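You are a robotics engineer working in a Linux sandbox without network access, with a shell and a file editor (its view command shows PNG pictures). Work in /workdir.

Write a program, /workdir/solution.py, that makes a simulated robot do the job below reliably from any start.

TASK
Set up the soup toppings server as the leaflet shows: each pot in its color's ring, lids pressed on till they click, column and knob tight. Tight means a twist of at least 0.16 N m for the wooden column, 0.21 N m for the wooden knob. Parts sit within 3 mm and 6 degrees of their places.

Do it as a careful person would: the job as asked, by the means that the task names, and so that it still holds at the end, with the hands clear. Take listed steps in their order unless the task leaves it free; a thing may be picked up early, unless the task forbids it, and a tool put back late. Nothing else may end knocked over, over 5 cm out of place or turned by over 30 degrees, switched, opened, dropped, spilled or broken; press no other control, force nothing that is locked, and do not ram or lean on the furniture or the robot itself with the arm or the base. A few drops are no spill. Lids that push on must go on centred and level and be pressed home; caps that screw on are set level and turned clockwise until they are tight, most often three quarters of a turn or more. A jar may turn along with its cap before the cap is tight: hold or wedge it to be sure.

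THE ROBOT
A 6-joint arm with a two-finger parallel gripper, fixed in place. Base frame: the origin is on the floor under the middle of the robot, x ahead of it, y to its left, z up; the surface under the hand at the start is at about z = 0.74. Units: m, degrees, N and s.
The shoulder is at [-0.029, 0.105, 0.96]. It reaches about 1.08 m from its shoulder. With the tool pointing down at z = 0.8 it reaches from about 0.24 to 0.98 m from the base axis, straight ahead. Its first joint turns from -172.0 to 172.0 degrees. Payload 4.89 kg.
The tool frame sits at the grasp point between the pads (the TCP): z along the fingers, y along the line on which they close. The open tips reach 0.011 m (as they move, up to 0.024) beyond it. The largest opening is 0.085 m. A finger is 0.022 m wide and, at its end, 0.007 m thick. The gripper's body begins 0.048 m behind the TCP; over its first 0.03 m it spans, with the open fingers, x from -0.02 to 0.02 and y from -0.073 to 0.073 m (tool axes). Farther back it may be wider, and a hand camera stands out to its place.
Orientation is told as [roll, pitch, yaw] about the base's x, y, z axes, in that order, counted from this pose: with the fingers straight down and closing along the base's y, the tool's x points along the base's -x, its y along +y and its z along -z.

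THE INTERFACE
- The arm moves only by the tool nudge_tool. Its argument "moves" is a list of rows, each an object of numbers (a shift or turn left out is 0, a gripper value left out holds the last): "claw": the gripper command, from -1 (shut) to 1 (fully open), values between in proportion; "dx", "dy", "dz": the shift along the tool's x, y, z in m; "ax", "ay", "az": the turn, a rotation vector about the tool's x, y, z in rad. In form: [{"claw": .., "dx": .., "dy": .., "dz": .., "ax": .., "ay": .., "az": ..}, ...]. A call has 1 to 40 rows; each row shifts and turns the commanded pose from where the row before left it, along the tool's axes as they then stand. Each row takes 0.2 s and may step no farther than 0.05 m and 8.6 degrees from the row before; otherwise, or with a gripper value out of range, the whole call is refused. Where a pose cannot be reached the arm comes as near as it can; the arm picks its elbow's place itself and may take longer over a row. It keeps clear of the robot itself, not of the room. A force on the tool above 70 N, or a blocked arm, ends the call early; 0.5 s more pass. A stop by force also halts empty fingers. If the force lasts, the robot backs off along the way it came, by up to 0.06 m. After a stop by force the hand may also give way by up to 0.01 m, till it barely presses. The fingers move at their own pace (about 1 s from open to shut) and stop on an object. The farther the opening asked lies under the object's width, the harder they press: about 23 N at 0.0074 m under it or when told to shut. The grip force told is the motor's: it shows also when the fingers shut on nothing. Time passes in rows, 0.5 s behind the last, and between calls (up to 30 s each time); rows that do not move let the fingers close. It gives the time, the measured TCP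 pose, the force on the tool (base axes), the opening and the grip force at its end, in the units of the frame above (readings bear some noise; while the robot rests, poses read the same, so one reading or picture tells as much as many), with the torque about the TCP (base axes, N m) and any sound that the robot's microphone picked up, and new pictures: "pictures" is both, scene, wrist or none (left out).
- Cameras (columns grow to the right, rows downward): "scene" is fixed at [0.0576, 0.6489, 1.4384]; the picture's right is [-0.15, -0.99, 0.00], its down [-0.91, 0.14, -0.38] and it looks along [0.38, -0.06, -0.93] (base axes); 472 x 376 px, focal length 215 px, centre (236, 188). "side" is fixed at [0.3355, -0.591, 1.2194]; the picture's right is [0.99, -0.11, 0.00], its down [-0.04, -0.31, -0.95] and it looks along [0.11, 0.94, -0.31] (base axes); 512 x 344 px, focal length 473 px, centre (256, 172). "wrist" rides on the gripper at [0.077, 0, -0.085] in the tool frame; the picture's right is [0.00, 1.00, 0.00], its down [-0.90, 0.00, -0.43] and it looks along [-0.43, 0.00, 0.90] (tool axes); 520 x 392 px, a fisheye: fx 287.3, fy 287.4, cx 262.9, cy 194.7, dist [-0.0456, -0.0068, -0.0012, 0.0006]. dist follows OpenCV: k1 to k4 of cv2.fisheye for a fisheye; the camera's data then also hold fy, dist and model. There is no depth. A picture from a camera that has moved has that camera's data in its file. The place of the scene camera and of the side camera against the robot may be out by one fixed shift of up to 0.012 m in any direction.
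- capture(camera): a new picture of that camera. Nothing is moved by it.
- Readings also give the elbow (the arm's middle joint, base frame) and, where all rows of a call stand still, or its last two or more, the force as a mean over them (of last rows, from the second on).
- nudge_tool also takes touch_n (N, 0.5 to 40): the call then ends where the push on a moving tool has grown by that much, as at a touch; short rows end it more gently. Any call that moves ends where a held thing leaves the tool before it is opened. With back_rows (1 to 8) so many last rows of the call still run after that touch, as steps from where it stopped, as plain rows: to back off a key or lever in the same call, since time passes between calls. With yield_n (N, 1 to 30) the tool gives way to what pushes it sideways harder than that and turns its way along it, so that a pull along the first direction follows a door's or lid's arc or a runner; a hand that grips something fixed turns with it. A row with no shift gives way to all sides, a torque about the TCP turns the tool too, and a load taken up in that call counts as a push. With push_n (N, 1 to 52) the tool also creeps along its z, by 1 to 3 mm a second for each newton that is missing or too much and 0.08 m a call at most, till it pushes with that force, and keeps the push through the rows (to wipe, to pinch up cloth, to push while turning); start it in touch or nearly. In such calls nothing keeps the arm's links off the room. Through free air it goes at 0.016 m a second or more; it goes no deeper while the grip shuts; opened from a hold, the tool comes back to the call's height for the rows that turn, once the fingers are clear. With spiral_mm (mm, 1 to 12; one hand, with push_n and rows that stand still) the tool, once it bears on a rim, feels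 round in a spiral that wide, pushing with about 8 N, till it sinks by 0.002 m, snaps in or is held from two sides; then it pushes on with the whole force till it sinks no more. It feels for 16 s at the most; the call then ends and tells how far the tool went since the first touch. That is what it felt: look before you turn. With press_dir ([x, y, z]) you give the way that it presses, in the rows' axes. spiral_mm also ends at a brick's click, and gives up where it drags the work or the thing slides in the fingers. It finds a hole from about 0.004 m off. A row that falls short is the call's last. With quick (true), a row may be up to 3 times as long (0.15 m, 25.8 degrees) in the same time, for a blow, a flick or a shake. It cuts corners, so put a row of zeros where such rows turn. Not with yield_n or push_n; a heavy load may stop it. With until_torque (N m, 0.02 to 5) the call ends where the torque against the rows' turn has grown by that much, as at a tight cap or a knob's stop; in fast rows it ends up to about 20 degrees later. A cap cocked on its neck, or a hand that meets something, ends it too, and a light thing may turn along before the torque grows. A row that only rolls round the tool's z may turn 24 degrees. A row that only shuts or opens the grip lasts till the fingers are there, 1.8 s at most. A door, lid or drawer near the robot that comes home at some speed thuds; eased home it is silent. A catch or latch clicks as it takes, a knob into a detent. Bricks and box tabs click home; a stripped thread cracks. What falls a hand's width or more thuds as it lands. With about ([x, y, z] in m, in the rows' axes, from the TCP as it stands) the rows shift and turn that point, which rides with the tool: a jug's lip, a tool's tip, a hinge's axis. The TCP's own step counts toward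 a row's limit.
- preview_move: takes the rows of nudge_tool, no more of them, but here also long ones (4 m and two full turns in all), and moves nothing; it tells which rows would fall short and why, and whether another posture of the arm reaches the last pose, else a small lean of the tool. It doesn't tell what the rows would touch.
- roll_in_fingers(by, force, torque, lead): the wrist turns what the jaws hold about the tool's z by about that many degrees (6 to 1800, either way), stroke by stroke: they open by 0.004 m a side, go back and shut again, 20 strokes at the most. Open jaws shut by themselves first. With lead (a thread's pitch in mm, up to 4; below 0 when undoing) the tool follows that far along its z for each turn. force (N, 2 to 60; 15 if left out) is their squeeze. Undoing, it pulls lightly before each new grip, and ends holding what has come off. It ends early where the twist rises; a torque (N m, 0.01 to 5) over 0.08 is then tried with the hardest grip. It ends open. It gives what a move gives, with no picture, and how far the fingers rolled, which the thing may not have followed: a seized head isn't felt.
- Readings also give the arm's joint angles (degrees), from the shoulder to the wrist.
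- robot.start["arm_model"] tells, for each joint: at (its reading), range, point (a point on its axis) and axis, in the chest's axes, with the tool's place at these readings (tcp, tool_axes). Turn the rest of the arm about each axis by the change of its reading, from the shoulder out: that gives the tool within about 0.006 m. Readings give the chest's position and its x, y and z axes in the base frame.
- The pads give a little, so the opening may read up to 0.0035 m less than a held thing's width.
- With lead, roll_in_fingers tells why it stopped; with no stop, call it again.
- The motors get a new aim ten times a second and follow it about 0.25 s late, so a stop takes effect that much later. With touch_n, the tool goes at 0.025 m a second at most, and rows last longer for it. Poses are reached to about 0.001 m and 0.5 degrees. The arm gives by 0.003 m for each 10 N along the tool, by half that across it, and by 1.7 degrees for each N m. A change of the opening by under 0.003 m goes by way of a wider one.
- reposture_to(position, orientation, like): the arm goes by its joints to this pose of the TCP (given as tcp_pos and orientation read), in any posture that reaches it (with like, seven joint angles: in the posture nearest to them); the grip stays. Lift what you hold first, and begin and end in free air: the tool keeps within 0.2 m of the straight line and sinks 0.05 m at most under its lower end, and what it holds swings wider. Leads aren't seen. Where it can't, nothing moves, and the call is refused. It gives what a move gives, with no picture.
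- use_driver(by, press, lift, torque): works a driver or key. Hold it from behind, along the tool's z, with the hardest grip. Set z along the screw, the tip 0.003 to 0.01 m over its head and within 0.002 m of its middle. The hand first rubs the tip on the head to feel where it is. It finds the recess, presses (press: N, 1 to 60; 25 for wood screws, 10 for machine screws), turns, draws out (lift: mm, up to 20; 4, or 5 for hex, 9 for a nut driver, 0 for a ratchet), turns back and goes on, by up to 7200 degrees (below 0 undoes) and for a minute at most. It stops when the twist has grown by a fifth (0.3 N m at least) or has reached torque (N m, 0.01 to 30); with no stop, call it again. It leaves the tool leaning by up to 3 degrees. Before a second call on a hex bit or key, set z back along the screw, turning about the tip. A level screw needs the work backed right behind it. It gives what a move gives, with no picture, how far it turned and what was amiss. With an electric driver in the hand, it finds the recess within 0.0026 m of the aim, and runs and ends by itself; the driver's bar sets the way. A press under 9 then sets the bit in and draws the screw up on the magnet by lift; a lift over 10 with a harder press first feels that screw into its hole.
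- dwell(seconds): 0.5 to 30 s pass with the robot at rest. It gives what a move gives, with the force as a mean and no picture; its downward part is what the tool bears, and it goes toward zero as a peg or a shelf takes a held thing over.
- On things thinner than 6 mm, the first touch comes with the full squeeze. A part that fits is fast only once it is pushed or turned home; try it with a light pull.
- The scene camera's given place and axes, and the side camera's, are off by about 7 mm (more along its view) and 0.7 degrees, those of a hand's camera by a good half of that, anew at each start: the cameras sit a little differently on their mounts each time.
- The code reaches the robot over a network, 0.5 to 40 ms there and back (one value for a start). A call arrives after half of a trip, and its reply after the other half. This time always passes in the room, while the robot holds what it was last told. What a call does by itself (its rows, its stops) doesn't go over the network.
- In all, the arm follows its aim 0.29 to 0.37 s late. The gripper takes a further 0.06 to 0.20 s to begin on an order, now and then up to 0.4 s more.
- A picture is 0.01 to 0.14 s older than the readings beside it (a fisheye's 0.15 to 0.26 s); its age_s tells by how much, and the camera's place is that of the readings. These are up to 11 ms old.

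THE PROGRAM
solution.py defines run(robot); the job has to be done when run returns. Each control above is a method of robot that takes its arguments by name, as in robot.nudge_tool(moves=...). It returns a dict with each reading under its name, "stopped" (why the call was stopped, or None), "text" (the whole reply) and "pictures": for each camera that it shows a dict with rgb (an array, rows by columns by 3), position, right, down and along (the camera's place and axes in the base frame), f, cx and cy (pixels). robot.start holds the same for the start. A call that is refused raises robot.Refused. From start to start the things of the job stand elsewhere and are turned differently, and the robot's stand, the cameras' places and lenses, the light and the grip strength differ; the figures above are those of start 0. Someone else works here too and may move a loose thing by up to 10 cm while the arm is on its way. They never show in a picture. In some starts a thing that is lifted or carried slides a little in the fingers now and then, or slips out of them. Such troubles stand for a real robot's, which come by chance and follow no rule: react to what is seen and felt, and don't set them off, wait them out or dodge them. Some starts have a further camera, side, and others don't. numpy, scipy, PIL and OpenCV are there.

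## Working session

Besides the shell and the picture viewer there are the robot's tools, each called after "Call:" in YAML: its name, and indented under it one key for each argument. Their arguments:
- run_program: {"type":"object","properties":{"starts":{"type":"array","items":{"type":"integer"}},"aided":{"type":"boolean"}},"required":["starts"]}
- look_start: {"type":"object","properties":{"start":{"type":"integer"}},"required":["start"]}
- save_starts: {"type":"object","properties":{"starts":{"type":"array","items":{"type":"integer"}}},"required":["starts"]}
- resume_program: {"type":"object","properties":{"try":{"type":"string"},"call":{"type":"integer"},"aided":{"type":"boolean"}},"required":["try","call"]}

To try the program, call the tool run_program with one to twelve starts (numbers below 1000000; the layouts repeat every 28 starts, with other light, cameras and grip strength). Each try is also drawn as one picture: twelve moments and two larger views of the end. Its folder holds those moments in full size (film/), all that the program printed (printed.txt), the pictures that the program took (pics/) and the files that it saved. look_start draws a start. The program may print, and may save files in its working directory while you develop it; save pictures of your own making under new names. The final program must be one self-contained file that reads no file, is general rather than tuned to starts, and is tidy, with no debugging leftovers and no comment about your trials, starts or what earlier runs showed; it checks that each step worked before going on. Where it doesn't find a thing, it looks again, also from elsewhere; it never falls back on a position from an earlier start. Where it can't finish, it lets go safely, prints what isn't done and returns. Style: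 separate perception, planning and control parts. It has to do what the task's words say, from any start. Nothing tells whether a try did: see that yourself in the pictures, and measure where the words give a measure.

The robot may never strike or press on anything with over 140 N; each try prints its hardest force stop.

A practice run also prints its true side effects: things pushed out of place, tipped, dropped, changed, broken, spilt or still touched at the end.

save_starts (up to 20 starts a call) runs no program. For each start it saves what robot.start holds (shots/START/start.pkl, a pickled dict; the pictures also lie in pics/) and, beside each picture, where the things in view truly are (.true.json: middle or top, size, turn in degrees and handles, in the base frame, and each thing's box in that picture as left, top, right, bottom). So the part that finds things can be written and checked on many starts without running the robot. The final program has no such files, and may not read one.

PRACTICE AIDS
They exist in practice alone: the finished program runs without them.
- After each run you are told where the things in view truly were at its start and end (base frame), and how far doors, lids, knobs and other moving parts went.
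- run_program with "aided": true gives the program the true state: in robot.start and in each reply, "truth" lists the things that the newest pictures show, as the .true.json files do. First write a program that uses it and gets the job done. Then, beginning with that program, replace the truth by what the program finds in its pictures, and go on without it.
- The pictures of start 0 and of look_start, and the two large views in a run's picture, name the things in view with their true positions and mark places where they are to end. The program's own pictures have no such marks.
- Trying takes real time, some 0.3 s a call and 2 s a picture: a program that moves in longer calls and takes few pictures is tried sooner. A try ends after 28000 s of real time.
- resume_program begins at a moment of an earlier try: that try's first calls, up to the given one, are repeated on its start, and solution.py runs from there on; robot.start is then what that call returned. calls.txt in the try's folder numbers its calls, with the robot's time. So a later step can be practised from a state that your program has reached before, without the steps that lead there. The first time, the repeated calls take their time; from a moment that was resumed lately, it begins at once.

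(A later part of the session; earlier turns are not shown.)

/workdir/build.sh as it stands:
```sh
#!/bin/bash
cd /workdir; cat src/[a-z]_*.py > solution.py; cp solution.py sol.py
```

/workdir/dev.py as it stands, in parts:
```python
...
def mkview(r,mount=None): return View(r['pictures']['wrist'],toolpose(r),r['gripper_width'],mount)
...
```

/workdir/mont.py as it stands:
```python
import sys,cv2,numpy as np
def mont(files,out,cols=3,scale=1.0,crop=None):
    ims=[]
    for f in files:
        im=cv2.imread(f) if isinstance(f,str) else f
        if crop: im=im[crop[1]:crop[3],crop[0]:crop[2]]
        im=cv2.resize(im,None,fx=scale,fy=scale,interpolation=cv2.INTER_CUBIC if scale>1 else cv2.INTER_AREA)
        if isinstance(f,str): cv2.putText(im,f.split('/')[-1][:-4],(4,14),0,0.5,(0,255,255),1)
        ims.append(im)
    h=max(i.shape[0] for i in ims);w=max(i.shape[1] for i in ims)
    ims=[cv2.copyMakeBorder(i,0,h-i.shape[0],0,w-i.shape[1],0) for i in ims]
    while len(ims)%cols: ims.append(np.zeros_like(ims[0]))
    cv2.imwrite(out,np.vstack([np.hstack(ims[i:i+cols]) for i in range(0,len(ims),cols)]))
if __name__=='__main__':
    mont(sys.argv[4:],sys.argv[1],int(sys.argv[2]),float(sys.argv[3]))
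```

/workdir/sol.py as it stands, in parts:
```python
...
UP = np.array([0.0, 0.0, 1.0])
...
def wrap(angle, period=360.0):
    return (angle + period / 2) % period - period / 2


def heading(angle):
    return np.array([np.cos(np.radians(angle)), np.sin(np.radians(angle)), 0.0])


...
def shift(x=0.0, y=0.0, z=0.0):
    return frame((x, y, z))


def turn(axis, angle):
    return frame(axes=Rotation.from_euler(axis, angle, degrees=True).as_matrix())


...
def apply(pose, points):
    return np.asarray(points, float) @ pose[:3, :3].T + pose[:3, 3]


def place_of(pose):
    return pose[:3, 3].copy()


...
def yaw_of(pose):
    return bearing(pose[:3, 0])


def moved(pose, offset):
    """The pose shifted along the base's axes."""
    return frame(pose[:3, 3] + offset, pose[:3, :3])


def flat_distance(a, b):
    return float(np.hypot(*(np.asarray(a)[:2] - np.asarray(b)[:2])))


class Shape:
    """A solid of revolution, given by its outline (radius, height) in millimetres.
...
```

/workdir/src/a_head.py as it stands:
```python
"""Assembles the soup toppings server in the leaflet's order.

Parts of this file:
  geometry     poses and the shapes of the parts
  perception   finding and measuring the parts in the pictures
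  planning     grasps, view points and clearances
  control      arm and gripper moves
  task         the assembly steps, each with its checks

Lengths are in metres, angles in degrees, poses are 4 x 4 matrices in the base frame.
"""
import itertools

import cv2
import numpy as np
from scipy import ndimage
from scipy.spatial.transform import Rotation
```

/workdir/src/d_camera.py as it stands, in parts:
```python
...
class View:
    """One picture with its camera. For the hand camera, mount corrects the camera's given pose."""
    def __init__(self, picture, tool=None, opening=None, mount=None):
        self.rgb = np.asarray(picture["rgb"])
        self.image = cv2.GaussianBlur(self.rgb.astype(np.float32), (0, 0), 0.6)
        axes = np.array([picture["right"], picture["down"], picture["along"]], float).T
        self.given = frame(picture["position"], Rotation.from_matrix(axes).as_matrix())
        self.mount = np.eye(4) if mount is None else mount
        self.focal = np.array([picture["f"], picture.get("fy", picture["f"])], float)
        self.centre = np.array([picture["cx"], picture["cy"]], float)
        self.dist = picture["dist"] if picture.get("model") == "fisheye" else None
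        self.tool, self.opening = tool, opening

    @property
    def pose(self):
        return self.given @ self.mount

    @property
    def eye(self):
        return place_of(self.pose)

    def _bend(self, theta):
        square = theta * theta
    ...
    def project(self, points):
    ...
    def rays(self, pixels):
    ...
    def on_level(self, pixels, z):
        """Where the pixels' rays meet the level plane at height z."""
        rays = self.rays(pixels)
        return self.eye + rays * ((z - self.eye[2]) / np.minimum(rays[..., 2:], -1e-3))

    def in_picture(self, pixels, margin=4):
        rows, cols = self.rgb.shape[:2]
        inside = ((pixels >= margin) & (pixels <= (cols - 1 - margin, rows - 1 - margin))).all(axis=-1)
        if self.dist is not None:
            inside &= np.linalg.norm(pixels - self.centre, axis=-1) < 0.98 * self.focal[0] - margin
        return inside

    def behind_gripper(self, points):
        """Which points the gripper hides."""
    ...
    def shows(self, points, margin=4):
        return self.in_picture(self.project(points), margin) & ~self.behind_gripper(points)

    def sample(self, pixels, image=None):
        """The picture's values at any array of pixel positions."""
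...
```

Call:
resume_program:
  try: "runs/008_start0"
  call: 37

```text
start 0: the program ran to its end; ended at 353 s after 65 calls; force stops 0; side effects: server spoon is still touched; picture: runs/010_start0/film.png
truly, at the start (base frame, m): marble server middle [0.419, 0.557, 0.765], turned 41.0 degrees; cheese pot middle [0.172, 0.669, 0.772], turned 142.0 degrees; chives pot middle [0.105, 0.827, 0.77], turned 116.0 degrees; bacon pot middle [0.272, 0.447, 0.764], turned 160.0 degrees; croutons pot middle [0.012, 0.594, 0.764], turned 95.0 degrees; carrot pot middle [0.237, 0.988, 0.764], turned 36.0 degrees; onion pot middle [0.079, 0.538, 0.764], turned -89.0 degrees; topping spoon middle [0.219, 0.863, 0.806], turned -45.0 degrees; topping spoon middle [0.279, 0.803, 0.806], turned -45.0 degrees; topping spoon middle [0.339, 0.743, 0.806], turned -45.0 degrees; cracker dish middle [0.652, 0.441, 0.759], turned 150.0 degrees; pot lid middle [0.378, 0.265, 0.746], turned 154.0 degrees; pot lid middle [0.352, 0.376, 0.746], turned -63.0 degrees; pot lid middle [0.561, 0.219, 0.754], turned -119.0 degrees; pot lid middle [0.522, 0.356, 0.754], turned 50.0 degrees; pot lid middle [0.792, 0.363, 0.751], turned 43.0 degrees
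truly, at the end (base frame, m): marble server middle [0.419, 0.557, 0.765], turned 41.0 degrees; cheese pot middle [0.172, 0.669, 0.772], turned 142.0 degrees; chives pot middle [0.105, 0.827, 0.77], turned 116.0 degrees; bacon pot middle [0.272, 0.447, 0.764], turned 160.0 degrees; croutons pot middle [0.012, 0.594, 0.764], turned 95.0 degrees; carrot pot middle [0.237, 0.988, 0.764], turned 36.0 degrees; onion pot middle [0.079, 0.538, 0.764], turned -89.0 degrees; topping spoon middle [0.219, 0.863, 0.806], turned -45.0 degrees; topping spoon middle [0.278, 0.801, 0.843], turned -45.0 degrees; topping spoon middle [0.339, 0.743, 0.806], turned -45.0 degrees; cracker dish middle [0.419, 0.556, 0.878], turned 151.0 degrees; pot lid middle [0.378, 0.265, 0.746], turned 154.0 degrees; pot lid middle [0.352, 0.376, 0.746], turned -63.0 degrees; pot lid middle [0.561, 0.219, 0.754], turned -119.0 degrees; pot lid middle [0.522, 0.356, 0.754], turned 50.0 degrees; pot lid middle [0.792, 0.363, 0.751], turned 43.0 degrees
 -95.2] F[-3.6, -0.7, -8.8] T[0.04, 0.05, 0.04] w0.0279 g22.9   
#45 t310.6 nudge  [0.4196, 0.5573, 0.934] [0.0, -0.1, -95.4] F[-0.57, -0.32, -0.29] T[-0.01, 0.04, -0.02] w0.0405 g0.0   
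#46 t318.9 nudge  [0.4196, 0.5579, 0.9377] [-0.1, 0.0, -175.2] F[0.5, 0.7, 0.8] T[0.0, 0.03, 0.0] w0.0405 g0.0   
#47 t320.1 nudge  [0.4197, 0.5573, 0.9381] [-0.1, 0.0, -175.3] F[-0.04, -1.87, 0.4] T[-0.01, 0.0, -0.03] w0.0266 g22.4   
#48 t323.3 nudge {'until_torque': 0.12} [0.4206, 0.5583, 0.9444] [-0.4, -0.3, 96.5] F[0.0, 0.0, 0.1] T[0.03, 0.02, 0.0] w0.0 g15.7  stopped in row 14: the held thing left the tool 
#49 t324.8 nudge  [0.4217, 0.5583, 0.9444] [-0.5, -0.3, 92.9] F[0.3, 1.0, 0.1] T[0.0, 0.0, 0.01] w0.0 g15.5   
#50 t326.2 nudge  [0.4209, 0.5578, 0.9444] [-0.6, -0.3, 88.8] F[-0.2, -0.7, 2.7] T[0.0, 0.02, 0.0] w0.0 g15.5   
#51 t327.7 nudge  [0.4214, 0.558, 0.9444] [-0.5, -0.2, 85.0] F[0.8, 0.2, 3.2] T[-0.02, 0.01, 0.01] w0.0 g16.0   
#52 t329.1 nudge  [0.4212, 0.5578, 0.9444] [-0.6, -0.2, 81.2] F[1.0, 0.0, 1.8] T[-0.06, -0.04, 0.02] w0.0 g16.2   
#53 t330.6 nudge  [0.4204, 0.5582, 0.9445] [-0.4, -0.4, 77.2] F[0.2, 0.3, 0.2] T[0.01, -0.02, 0.04] w0.0 g15.7   
#54 t332.0 nudge  [0.4195, 0.5586, 0.9445] [-0.4, -0.4, 73.2] F[1.3, -0.6, -0.2] T[-0.01, 0.0, 0.02] w0.0 g16.0   
#55 t333.5 nudge  [0.42, 0.5583, 0.9444] [-0.4, -0.4, 68.9] F[0.2, -1.3, -0.1] T[0.02, -0.01, -0.02] w0.0 g16.6   
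#56 t334.9 nudge  [0.4199, 0.5584, 0.9444] [-0.4, -0.5, 64.9] F[0.5, -0.6, -0.1] T[0.0, 0.02, 0.0] w0.0 g16.1   
#57 t336.4 nudge  [0.4205, 0.5583, 0.9445] [-0.4, -0.5, 60.8] F[0.2, 0.3, 0.3] T[-0.04, -0.04, 0.0] w0.0 g16.2   
#58 t337.8 nudge  [0.4204, 0.5583, 0.9445] [-0.4, -0.5, 57.0] F[-0.2, -0.1, 0.5] T[0.01, 0.02, 0.01] w0.0 g15.6   
#59 t339.5 nudge  [0.4207, 0.5584, 0.9449] [-0.5, -0.5, 56.9] F[0.05, 0.01, -0.14] T[-0.02, 0.02, -0.01] w0.0506 g0.0   
#60 t340.9 nudge  [0.4193, 0.5566, 0.9906] [-0.3, -0.1, 45.5] F[-0.17, -0.15, 0.4] T[-0.01, 0.01, 0.01] w0.0506 g0.1 PIC  
spoon
#61 t345.6 nudge  [0.2751, 0.8006, 0.8885] [-0.1, -0.3, -44.6] F[-0.11, 0.32, -0.28] T[0.01, -0.03, -0.03] w0.0304 g0.0 PIC  
#62 t348.9 nudge {'touch_n': 3} [0.2769, 0.8017, 0.8301] [-0.1, -0.3, -44.6] F[0.9, 0.9, -0.2] T[-0.02, 0.0, 0.0] w0.0304 g0.0 PIC  
#63 t350.5 nudge  [0.2769, 0.8017, 0.8302] [-0.1, -0.3, -44.6] F[0.22, 0.06, 0.02] T[0.02, 0.01, 0.01] w0.0089 g22.5 PIC  
#64 t353.4 nudge  [0.2767, 0.8012, 0.8673] [-0.1, -0.3, -44.6] F[-0.39, 0.05, -0.19] T[-0.03, 0.04, 0.03] w0.0089 g22.5 PIC
```

```bash
cd /workdir; d=runs/010_start0; head -52 $d/printed.txt | sed -E 's/ nudge//; s/t[0-9]+\.[0-9] //' | cut -c1-190 | awk 'NR<36 || NR%2==0'; python3 mont.py v/a.png 5 0.75 $(ls $d/pics/*.png | grep -v "000_\|scene" | tail -15)
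```

```text
#1  [0.6135, 0.4032, 0.9534] [38.0, 0.3, -44.8] F[-0.16, 0.27, -0.97] T[-0.05, 0.01, 0.0] w0.005 g21.0   
[0.64909518 0.43839095 0.92607672] [0.00473437 0.01180859 0.99991907] 0.6718692793493448
#3  [0.3859, 0.5244, 0.9143] [39.0, 0.5, -44.9] F[0.11, 0.26, -0.81] T[-0.03, 0.01, 0.02] w0.005 g21.2   
#4  [0.3848, 0.5235, 0.9137] [39.0, 0.4, -44.9] F[0.4, 0.1, -0.9] T[0.01, 0.05, -0.03] w0.005 g20.8   
#5  [0.3835, 0.5214, 0.9146] [39.0, 0.5, -44.9] F[-0.5, -0.4, -0.1] T[-0.05, 0.0, -0.01] w0.005 g20.5   
#7 {'touch_n': 2} [0.3832, 0.5225, 0.8991] [38.9, 0.4, -45.0] F[0.3, -1.1, -1.8] T[-0.03, 0.03, -0.04] w0.0049 g21.2 PIC stopped in row 10: touch 
[0.41918705 0.55789539 0.87256549]
#8 {'push_n': 4, 'spiral_mm': 3, 'press_dir': [np.float64(-0.006981260297961561), np.float64(-0.6279477546325848), np.float64(0.7782241832894601)]} [0.3828, 0.5184, 0.8903] [43.6, 0.3, -43.6
[0.4193432  0.55606824 0.86799127]
#9 {'touch_n': 2} [0.3829, 0.5184, 0.8903] [43.6, 0.3, -43.5] F[0.5, 0.8, 1.3] T[0.03, 0.0, 0.03] w0.0053 g20.9 PIC stopped in row 3: touch 
[0.4193774  0.55613196 0.86799127]
#10  [0.3829, 0.5184, 0.8902] [43.6, 0.3, -43.6] F[-0.21, 0.13, 0.21] T[-0.02, 0.02, 0.02] w0.0118 g0.1   
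#11  [0.3633, 0.4995, 0.9189] [43.6, 0.3, -43.5] F[0.1, 0.6, 0.4] T[-0.02, -0.05, 0.02] w0.0118 g0.1   
#12  [0.4186, 0.5569, 0.9687] [0.0, 0.1, 44.9] F[0.04, -0.1, 0.05] T[0.01, -0.03, 0.01] w0.0501 g0.1 PIC  
knob
#13  [0.8205, 0.2405, 0.7909] [0.1, 0.2, 20.1] F[0.47, 0.08, -0.39] T[-0.02, 0.01, 0.02] w0.0501 g0.0 PIC  
#14  [0.8248, 0.2409, 0.7899] [0.1, 0.2, 20.0] F[-0.5, 1.0, 1.2] T[0.02, -0.04, 0.01] w0.0501 g0.0   
#15  [0.8266, 0.2408, 0.7898] [0.1, 0.2, 20.1] F[0.5, 0.8, 0.4] T[-0.01, 0.02, 0.02] w0.0501 g0.2   
#16  [0.8266, 0.2408, 0.7898] [0.1, 0.2, 20.0] F[0.3, 0.6, -1.2] T[0.0, 0.03, -0.01] w0.0501 g0.0   
#17  [0.8259, 0.2418, 0.79] [0.1, 0.2, 20.0] F[-0.2, 0.3, 0.7] T[-0.01, 0.0, -0.01] w0.0501 g0.1   
#18  [0.8256, 0.2411, 0.789] [0.1, 0.2, 20.0] F[1.1, 0.2, -0.2] T[0.02, 0.07, -0.04] w0.0501 g0.0   
#19  [0.8256, 0.2411, 0.789] [0.1, 0.2, 20.0] F[0.09, 0.12, 0.07] T[0.0, -0.02, 0.01] w0.028 g22.8 PIC  
#20  [0.42, 0.5565, 0.9368] [0.0, 0.2, 44.9] F[0.44, 0.47, -0.33] T[0.03, 0.0, 0.02] w0.028 g22.7 PIC  
#21  [0.4191, 0.5566, 0.9368] [0.0, 0.2, 44.9] F[1.7, 1.0, -0.5] T[0.01, -0.02, -0.02] w0.028 g22.8   
#22 {'touch_n': 3} [0.419, 0.5567, 0.9271] [0.0, 0.2, 44.9] F[1.0, 0.1, 0.8] T[0.05, -0.03, 0.0] w0.028 g22.3 PIC stopped in row 7: touch 
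foot 0.8781
#23 {'push_n': 8, 'spiral_mm': 3} [0.4193, 0.557, 0.927] [-0.1, 0.7, 44.9] F[1.48, -0.66, 7.8] T[-0.02, -0.01, 0.0] w0.028 g22.5 PIC stopped in row 3: it sank and bears again, or is held fro
foot 0.878
#24 {'until_torque': 0.12} [0.4193, 0.557, 0.9266] [-0.5, -0.6, -95.2] F[-0.9, -3.1, 0.4] T[-0.09, 0.02, 0.03] w0.028 g22.3   
#25  [0.4199, 0.558, 0.9256] [-0.5, -0.6, -95.3] F[-0.33, -0.7, 0.11] T[0.01, -0.01, -0.01] w0.041 g0.0   
#26  [0.4194, 0.5573, 0.9269] [0.1, -0.1, -175.0] F[-0.1, 0.5, -0.2] T[-0.03, 0.01, 0.01] w0.0404 g0.0   
#27  [0.4194, 0.557, 0.9271] [0.1, -0.1, -175.0] F[0.12, -1.06, 0.3] T[-0.01, -0.01, 0.02] w0.028 g22.4   
#28 {'until_torque': 0.12} [0.4189, 0.5568, 0.9267] [-0.1, 0.1, 44.8] F[2.5, -2.9, -3.1] T[0.04, -0.07, 0.04] w0.0275 g23.3   
#29 {'until_torque': 0.12} [0.4196, 0.5571, 0.9264] [-0.1, 0.0, -95.2] F[-3.6, -3.3, -3.6] T[-0.14, 0.08, 0.05] w0.0275 g22.3   
#30  [0.4195, 0.5571, 0.9264] [-0.1, 0.0, -95.3] F[-0.31, -0.31, -0.18] T[0.0, 0.02, 0.0] w0.0404 g0.1   
#31  [0.4199, 0.558, 0.9275] [-0.1, 0.2, -175.2] F[0.9, 0.3, -0.5] T[0.0, -0.01, 0.01] w0.0404 g0.0   
#33 {'until_torque': 0.12} [0.4189, 0.5565, 0.9274] [0.0, 0.2, 44.8] F[-3.3, -3.1, -7.4] T[0.05, 0.15, 0.01] w0.0273 g22.5   
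#35  [0.4194, 0.5577, 0.9274] [-0.1, 0.2, -95.2] F[-0.46, -0.09, -0.46] T[0.0, 0.01, -0.03] w0.0397 g0.1   
#37  [0.4197, 0.5573, 0.9307] [-0.1, -0.1, -175.0] F[0.0, -1.24, 0.42] T[-0.08, 0.0, 0.0] w0.0281 g22.6   
#39 {'until_torque': 0.12} [0.4195, 0.5575, 0.9306] [0.1, -0.2, -95.1] F[-0.4, -0.7, -12.1] T[0.02, 0.02, 0.07] w0.0277 g22.7   
#41  [0.4194, 0.5576, 0.9342] [-0.1, 0.0, -174.9] F[-0.3, -0.2, -0.1] T[-0.02, -0.03, 0.0] w0.0405 g0.0   
#43 {'until_torque': 0.12} [0.4194, 0.557, 0.9341] [-0.1, -0.1, 45.0] F[-0.2, -2.4, -6.2] T[-0.08, -0.05, 0.04] w0.0279 g22.6   
#45  [0.4196, 0.5573, 0.934] [0.0, -0.1, -95.4] F[-0.57, -0.32, -0.29] T[-0.01, 0.04, -0.02] w0.0405 g0.0   
#47  [0.4197, 0.5573, 0.9381] [-0.1, 0.0, -175.3] F[-0.04, -1.87, 0.4] T[-0.01, 0.0, -0.03] w0.0266 g22.4   
```

View /workdir/v/a.png

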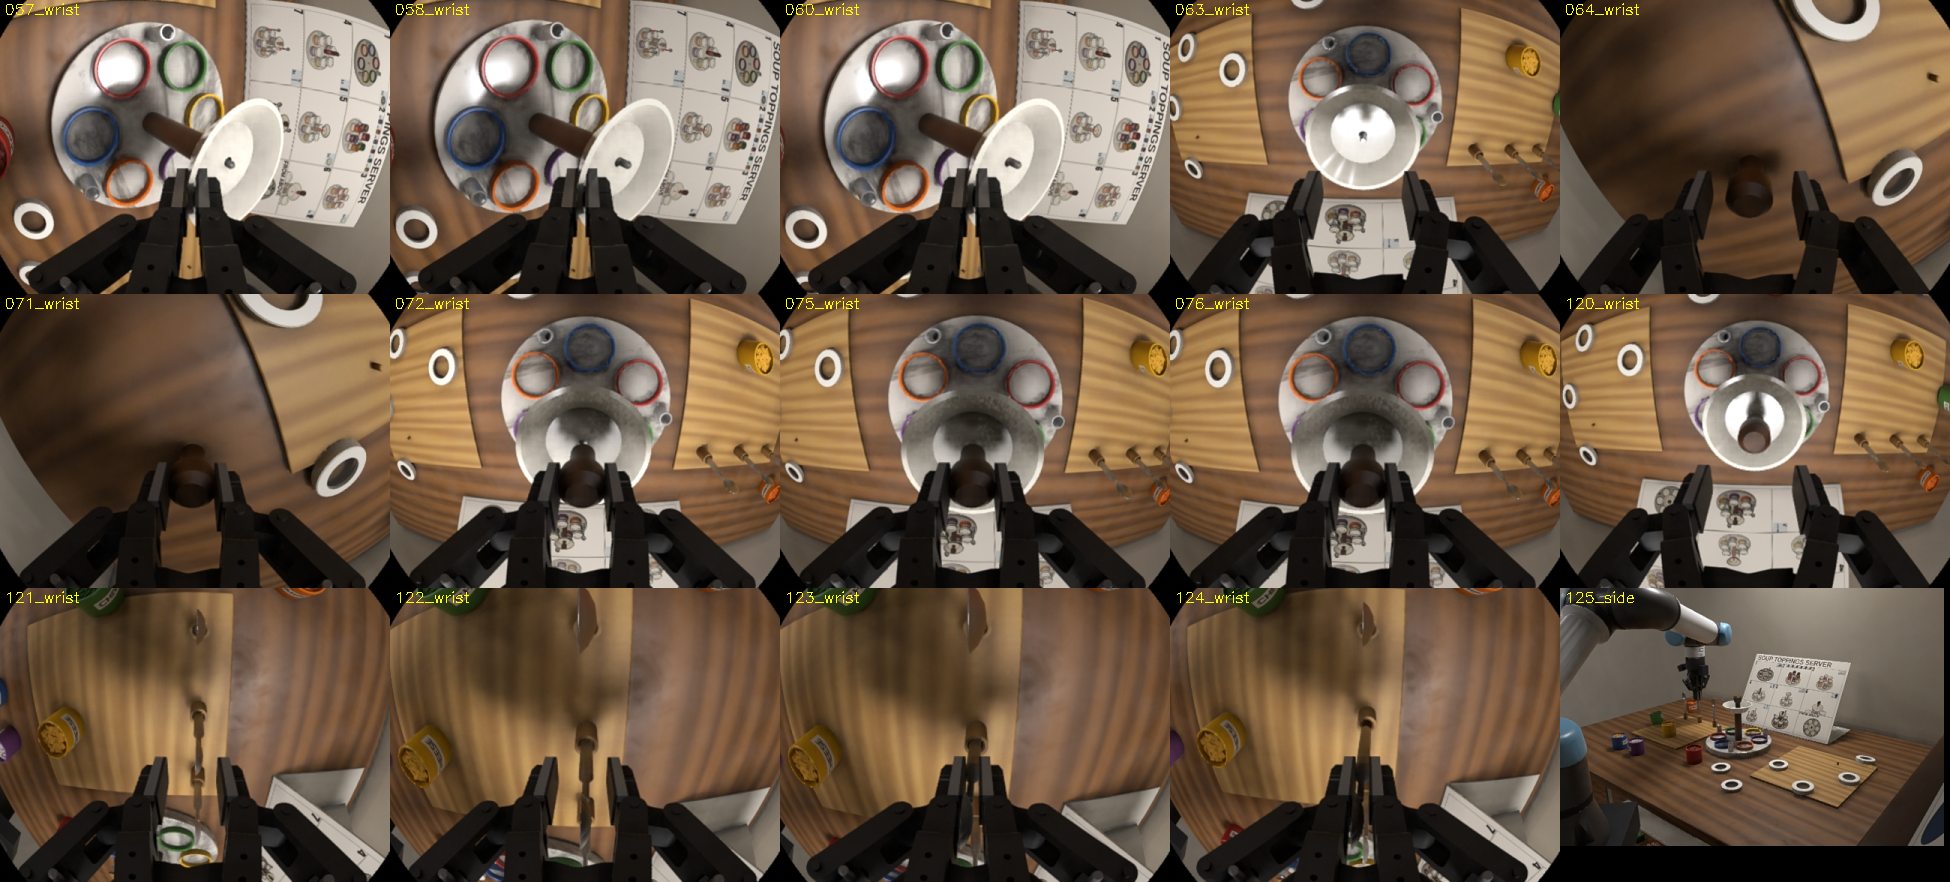

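```bash
cd /workdir
cat > src/c_parts.py <<'E'

def tube(inner, outer, height, **options):
    return Shape([(inner, 0), (outer, 0), (outer, height), (inner, height)], **options)


def body_of(shape):
    """A body is a list of shapes, each with its pose in the body."""
    return [(shape, np.eye(4))]


# The server's frame lies in the middle of its top, with x toward the yellow ring.
# In the leaflet the pots' labels face its -y, and the spoons' bowls spread along its x.
TABLE_GUESS = 0.74
BOARD = 0.008
SLAB_HEIGHT = 0.022
SLAB = Shape([(0, -22), (113, -22), (113, -1), (112.2, 0), (0, 0)], rims=[3], sides=[])
RING = tube(26, 29.3, 10)
SOCKET = tube(6.2, 8.5, 28, rims=[2, 3])
RING_PLACES = [shift(*0.0732 * heading(60 * i)) for i in range(6)]
SOCKET_PLACES = [shift(*0.0982 * heading(90 + 120 * i)) for i in range(3)]
SERVER = body_of(SLAB) + [(RING, p) for p in RING_PLACES] + [(SOCKET, p) for p in SOCKET_PLACES]
HUES = {"yellow": 42, "green": 112, "red": 359, "blue": 216, "orange": 22, "purple": 288}

# Each part's frame lies in the middle of its foot.
POT = Shape([(0, 0), (25, 0), (25, 47.5), (22.5, 47.5), (22.5, 42), (0, 42)], rims=[1, 2, 3])
LID = Shape([(26, 0), (29.3, 0), (29.3, 10), (28.6, 11.3), (17.7, 11.3), (17.7, 9.5), (26, 9.5)], rims=[1, 3, 4])
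DISH = Shape([(3.3, 0), (34, 0), (50, 22), (46, 22), (30, 4), (3.3, 4)], rims=[2, 3, 4, 5], sides=[])
COLUMN = Shape([(0, 0), (12, 0), (12, 105), (2.5, 105), (2.5, 121), (0, 121)], rims=[1, 2, 4])
KNOB = Shape([(0, 0), (9, 0), (9, 20), (14, 27), (14, 41), (9, 46), (0, 46)], rims=[1, 3, 4, 5])


def fingertip_reach(opening):
    """How far the fingertips stand beyond the TCP; they advance as the linkage closes."""
    return float(np.interp(opening, [0, 0.024, 0.049, 0.058, 0.07, 0.085],
                           [0.0243, 0.0240, 0.0212, 0.0193, 0.0162, 0.0108]))


def gripper_boxes(opening):
    """Boxes (low corner, high corner) in the tool frame that cover the gripper."""
    half, tip = opening / 2, fingertip_reach(opening)
    boxes = [((-0.038, -0.05, -0.14), (0.038, 0.05, -0.078)), ((-0.021, -0.075, -0.09), (0.021, 0.075, -0.05))]
    for y0, y1, x, z0, z1 in ((half + 0.0005, half + 0.009, 0.012, tip - 0.04, tip + 0.001),
                              (half + 0.002, half + 0.016, 0.012, tip - 0.04, tip - 0.012),
                              (half / 2, half + 0.036, 0.021, -0.06, tip - 0.038)):
        boxes += [((-x, y0, z0), (x, y1, z1)), ((-x, -y1, z0), (x, -y0, z1))]
    return np.array(boxes)

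E
cat > src/e_find.py <<'E'

# ======================================================================================
# Perception: finding things
# ======================================================================================

def ramp(values, low, high):
    return np.clip((values - low) / (high - low), 0, 1)


def to_hsv(rgb):
    """Hue in degrees, saturation and value from 0 to 1."""
    flat = np.asarray(rgb, np.float32).reshape(-1, 1, 3) / 255
    return np.moveaxis(cv2.cvtColor(flat, cv2.COLOR_RGB2HSV).reshape(np.shape(rgb)), -1, 0)


def paleness(rgb):
    _, saturation, value = to_hsv(rgb)
    return ramp(saturation, 0.36, 0.22) * ramp(value, 0.15, 0.3)


def tint(rgb, colour):
    """How much each pixel has the colour's hue."""
    hue, saturation, _ = to_hsv(rgb)
    width = {"yellow": 10, "orange": 9, "red": 12}.get(colour, 30)
    return np.exp(-0.5 * (wrap(hue - HUES[colour]) / width) ** 2) * ramp(saturation, 0.12, 0.4)


class Plan:
    """A square grid on the table, onto which pictures are laid as if seen from above."""

    def __init__(self, centre, half, cell):
        self.cell = cell
        ticks = np.arange(-half, half + cell / 2, cell)
        self.xy = np.stack(np.meshgrid(centre[0] + ticks, centre[1] + ticks), axis=-1)

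    def points(self, z):
        return np.dstack([self.xy, np.full(self.xy.shape[:2], z)])

    def lay(self, view, image, z):
        """The image's values on the level z, and where the view shows that level."""
        pixels = view.project(self.points(z)).astype(np.float32)
        return (cv2.remap(image, pixels, None, cv2.INTER_LINEAR),
                cv2.remap(view.free, pixels, None, cv2.INTER_NEAREST))

    def blend(self, views, images, z):
        """The mean of several views' images on the level z, and how many of them show each cell."""
        total = count = 0
        for view, image in zip(views, images):
            values, seen = self.lay(view, image, z)
            total, count = total + values * seen, count + seen
        return total / np.maximum(count, 1), count

    def band_mean(self, values, seen, inner, outer):
        """The mean of the seen values between two radii round each cell, and the share that was seen."""
        size = int(outer / self.cell) + 1
        radius = np.hypot(*np.mgrid[-size:size + 1, -size:size + 1]) * self.cell
        kernel = ((radius >= inner) & (radius <= outer)).astype(np.float32)
        kernel /= kernel.sum()
        seen = (seen > 0).astype(np.float32)
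        share = cv2.filter2D(seen, -1, kernel, borderType=cv2.BORDER_CONSTANT)
        total = cv2.filter2D(values.astype(np.float32) * seen, -1, kernel, borderType=cv2.BORDER_CONSTANT)
        return total / np.maximum(share, 1e-3), share

    def peaks(self, score, apart, least, count):
        """The places (x, y) of the highest scores, best first."""
        score, found = score.copy(), []
        while len(found) < count and score.max() > least:
            xy = self.xy.reshape(-1, 2)[np.argmax(score)]
            found.append(xy)
            score[np.linalg.norm(self.xy - xy, axis=-1) < apart] = -np.inf
        return found


def circle(radius, height=0.0, count=24):
    return np.array([radius * heading(360 * i / count) + height * UP for i in range(count)])


def ring_tints(pose, view):
    """For each ring (rows), how much of it has each colour (columns)."""
    points = apply(pose, np.array([apply(p, circle(0.0277, 0.008)) for p in RING_PLACES]))
    rgb, seen = view.sample(view.project(points)), view.shows(points)
    return np.stack([(tint(rgb, colour) * seen).mean(axis=1) for colour in HUES], axis=1)


def find_server(view, table):
    """The server's rough pose from one picture, with a score; None where it does not show."""
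    plan = Plan(view.on_level(view.centre, table), 0.8, 0.004)
    pale, seen = plan.lay(view, paleness(view.image), table + SLAB_HEIGHT)
    inside, share = plan.band_mean(pale, seen, 0.0, 0.11)
    around, _ = plan.band_mean(pale, seen, 0.122, 0.145)
    best = None
    for xy in plan.peaks((inside - around) * (share > 0.7), 0.08, 0.25, 4):
        pose = shift(*xy, table + SLAB_HEIGHT)
        for step, yaws in ((0.0, range(0, 360, 6)), (0.006, (-6, 0, 6)), (0.003, (-3, 0, 3)), (0.0015, (-1, 0, 1))):
            shifts = set(itertools.product((-step, 0, step), (-step, 0, step), (0,)))
            pose = max((moved(pose, s) @ turn("z", yaw) for s in sorted(shifts) for yaw in yaws),
                       key=lambda p: np.trace(ring_tints(p, view)))
        score = float(np.sort(np.diag(ring_tints(pose, view)))[:4].mean())
        if best is None or score > best[1]:
            best = pose, score
    return best

E
python3 - <<'E'
s=open('src/d_camera.py').read()
s=s.replace('''        self.tool, self.opening = tool, opening
''','''        self.tool, self.opening = tool, opening

    @functools.cached_property
    def free(self):
        """The pixels that show the room, not the gripper or the lens's rim."""
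        rows, cols = self.rgb.shape[:2]
        pixels = np.mgrid[:rows:4, :cols:4][::-1].transpose(1, 2, 0) + 1.5
        free = self.in_picture(pixels, 2) & ~self.behind_gripper(self.eye + self.rays(pixels))
        free = cv2.erode(free.astype(np.float32), np.ones((3, 3)))
        return cv2.resize(free, (cols, rows), interpolation=cv2.INTER_NEAREST)
''')
open('src/d_camera.py','w').write(s)
s=open('src/a_head.py').read()
s=s.replace("import itertools","import functools\nimport itertools")
open('src/a_head.py','w').write(s)
E
./build.sh; cat >> dev.py <<'E'
def truth(s):
    th={}
    for c in ['scene','side','wrist']:
        for t in json.load(open(f'shots/{s%28}/pics/000_{c}.true.json'))['things']: th[(t['name'],tuple(t['centre']))]=t
    return list(th.values())
E
python3 - <<'E'
from dev import *
import time
for s in range(28):
    d=pickle.load(open(f'shots/{s}/start.pkl','rb'));t=[x for x in truth(s) if 'server' in x['name']][0]
    out=[];t0=time.time()
    for v in [View(d['pictures']['scene']),mkview(d)]:
        b=find_server(v,.74)
        out.append('none' if b is None else f"{flat_distance(place_of(b[0]),t['centre'])*1000:5.0f}mm {wrap(yaw_of(b[0])-t['yaw']):5.0f}deg {b[1]:.2f}")
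    print(s,out,round(time.time()-t0,1))
E
```

```text
0 ['    8mm     0deg 0.19', '    8mm     0deg 0.43'] 3.1
1 ['   20mm     1deg 0.07', '    8mm     1deg 0.63'] 3.4
2 ['   14mm     0deg 0.24', '    6mm     0deg 0.64'] 2.9
3 ['   13mm     0deg 0.19', '    7mm     0deg 0.41'] 4.7
4 ['   13mm     0deg 0.06', '    7mm     0deg 0.59'] 4.6
5 ['   13mm    -1deg 0.15', '    4mm     0deg 0.49'] 3.9
6 ['    9mm    -1deg 0.07', '    3mm    -1deg 0.64'] 5.6
7 ['   18mm     0deg 0.02', '    2mm    -1deg 0.26'] 4.4
8 ['   14mm    -0deg 0.04', '   16mm    -1deg 0.38'] 3.9
9 ['   16mm     0deg 0.01', '    7mm    -0deg 0.45'] 4.0
10 ['   13mm     0deg 0.25', '    3mm     0deg 0.65'] 5.6
11 ['    8mm    -1deg 0.19', '   10mm    -0deg 0.47'] 3.6
12 ['   22mm    -0deg 0.34', '    7mm    -0deg 0.69'] 4.4
13 ['   17mm     1deg 0.09', '    4mm     0deg 0.64'] 3.4
14 ['   13mm    -2deg 0.03', '    2mm    -1deg 0.48'] 4.4
15 ['    5mm    14deg 0.00', '  408mm    29deg 0.01'] 4.8
16 ['   30mm     2deg 0.06', '    6mm    -0deg 0.54'] 4.7
17 ['   15mm    -0deg 0.21', '    9mm    -0deg 0.33'] 5.1
18 ['   12mm     0deg 0.02', '    9mm     0deg 0.47'] 4.7
19 ['   16mm     0deg 0.12', '    3mm    -0deg 0.44'] 3.9
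20 ['   10mm     0deg 0.01', '    4mm    -1deg 0.68'] 4.3
21 ['    9mm     0deg 0.21', '   12mm    -1deg 0.20'] 4.5
22 ['   11mm     0deg 0.06', '    4mm     0deg 0.22'] 4.8
23 ['   12mm     0deg 0.12', '    1mm     0deg 0.18'] 4.6
24 ['    3mm    -1deg 0.34', '    4mm    -0deg 0.58'] 5.3
25 ['   19mm    -1deg 0.02', '    4mm     1deg 0.43'] 5.3
26 ['   10mm   -11deg 0.01', '    3mm    -1deg 0.25'] 3.9
27 ['   14mm     1deg 0.11', '  371mm   127deg 0.01'] 3.0
```

```bash
cd /workdir; ls; cat build.sh exp.sh exp_head.py; wc -l src/*
```

```text
build.sh
dev.py
devlib.py
e1.py
e2.py
e3.py
e4.py
e5.py
exp.sh
exp_head.py
geo.py
mont.py
pics
runs
shots
sol.py
solution.py
src
start0
v
#!/bin/bash
cd /workdir; cat src/[a-z]_*.py > solution.py; cp solution.py sol.py
#!/bin/bash
cd /workdir; ./build.sh; cat exp_head.py $1 >> solution.py

import pickle
class LogRobot:
    def __init__(s,r): s.r=r; s.start=r.start; s.Refused=r.Refused; s.log=[]; s.n=0
    def __getattr__(s,name):
        def f(**kw):
            d=getattr(s.r,name)(**kw); s.n+=1
            s.log.append((name,kw,d))
            if name not in('capture','preview_move'):
                std=('t:','tcp_pos','orientation','force','mean force','ft_torque','gripper_w','grasp_f','joint','elbow','chest')
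                extra=[l for l in d['text'].split('\n') if not l.startswith(std) and not l.startswith('stopped in row')]
                o={k:v for k,v in kw.items() if k not in('moves','pictures')}
                print(f"#{s.n} t{d['t']} {name[:5]} {o if o else ''} {d['tcp_pos']} {d['orientation']} F{d.get('mean force',d['force'])} T{d['ft_torque']} w{d['gripper_width']} g{d['grasp_force']}",'PIC' if d.get('pictures') else '',(d['stopped'] or '').split(';')[0].replace('the force on the tool changed by as much as was asked','touch'),extra or '')
            return d
        return f
def run(robot):
    r=LogRobot(robot)
    if 'arm_model' not in r.start: r.start=dict(r.start,arm_model=ARM_MODEL)
    try: experiment(r)
    finally: pickle.dump(r.log,open('log.pkl','wb'))

ARM_MODEL={'at': [40.23, -14.47, 0.0, 115.15, 100.6, 89.96, 40.2], 'range': [[-170.0, 170.0], [-95.0, 112.0], [0.0, 0.0], [2.0, 164.0], [-66.0, 273.0], [-170.0, 170.0], [-175.0, 175.0]], 'point': [[0.06, 0.0, 0.0], [-0.0291, 0.1054, 0.0], [-0.0291, 0.1054, 0.0], [-0.0256, -0.0632, 0.4115], [0.2685, 0.1856, 0.3388], [0.1865, 0.2825, 0.3388], [0.2627, 0.3471, 0.2387]], 'axis': [[0.0, 0.0, 1.0], [-0.6459, 0.7634, 0.0], [0.0, 0.0, 0.0], [-0.6459, 0.7634, 0.0], [0.6459, -0.7634, 0.0], [-0.7634, -0.6459, 0.0016], [-0.0016, -0.0005, -1.0]], 'slides': [False, False, False, False, False, False, False], 'tcp': [0.2624, 0.347, 0.0966], 'tool_axes': [[-1.0, -0.0005, 0.0016], [-0.0005, 1.0, -0.0005], [-0.0016, -0.0005, -1.0]]}
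   19 src/a_head.py
  146 src/b_geometry.py
   47 src/c_parts.py
  239 src/d_camera.py
  102 src/e_find.py
   61 src/g_kinematics.py
   85 src/i_control.py
  699 total
```

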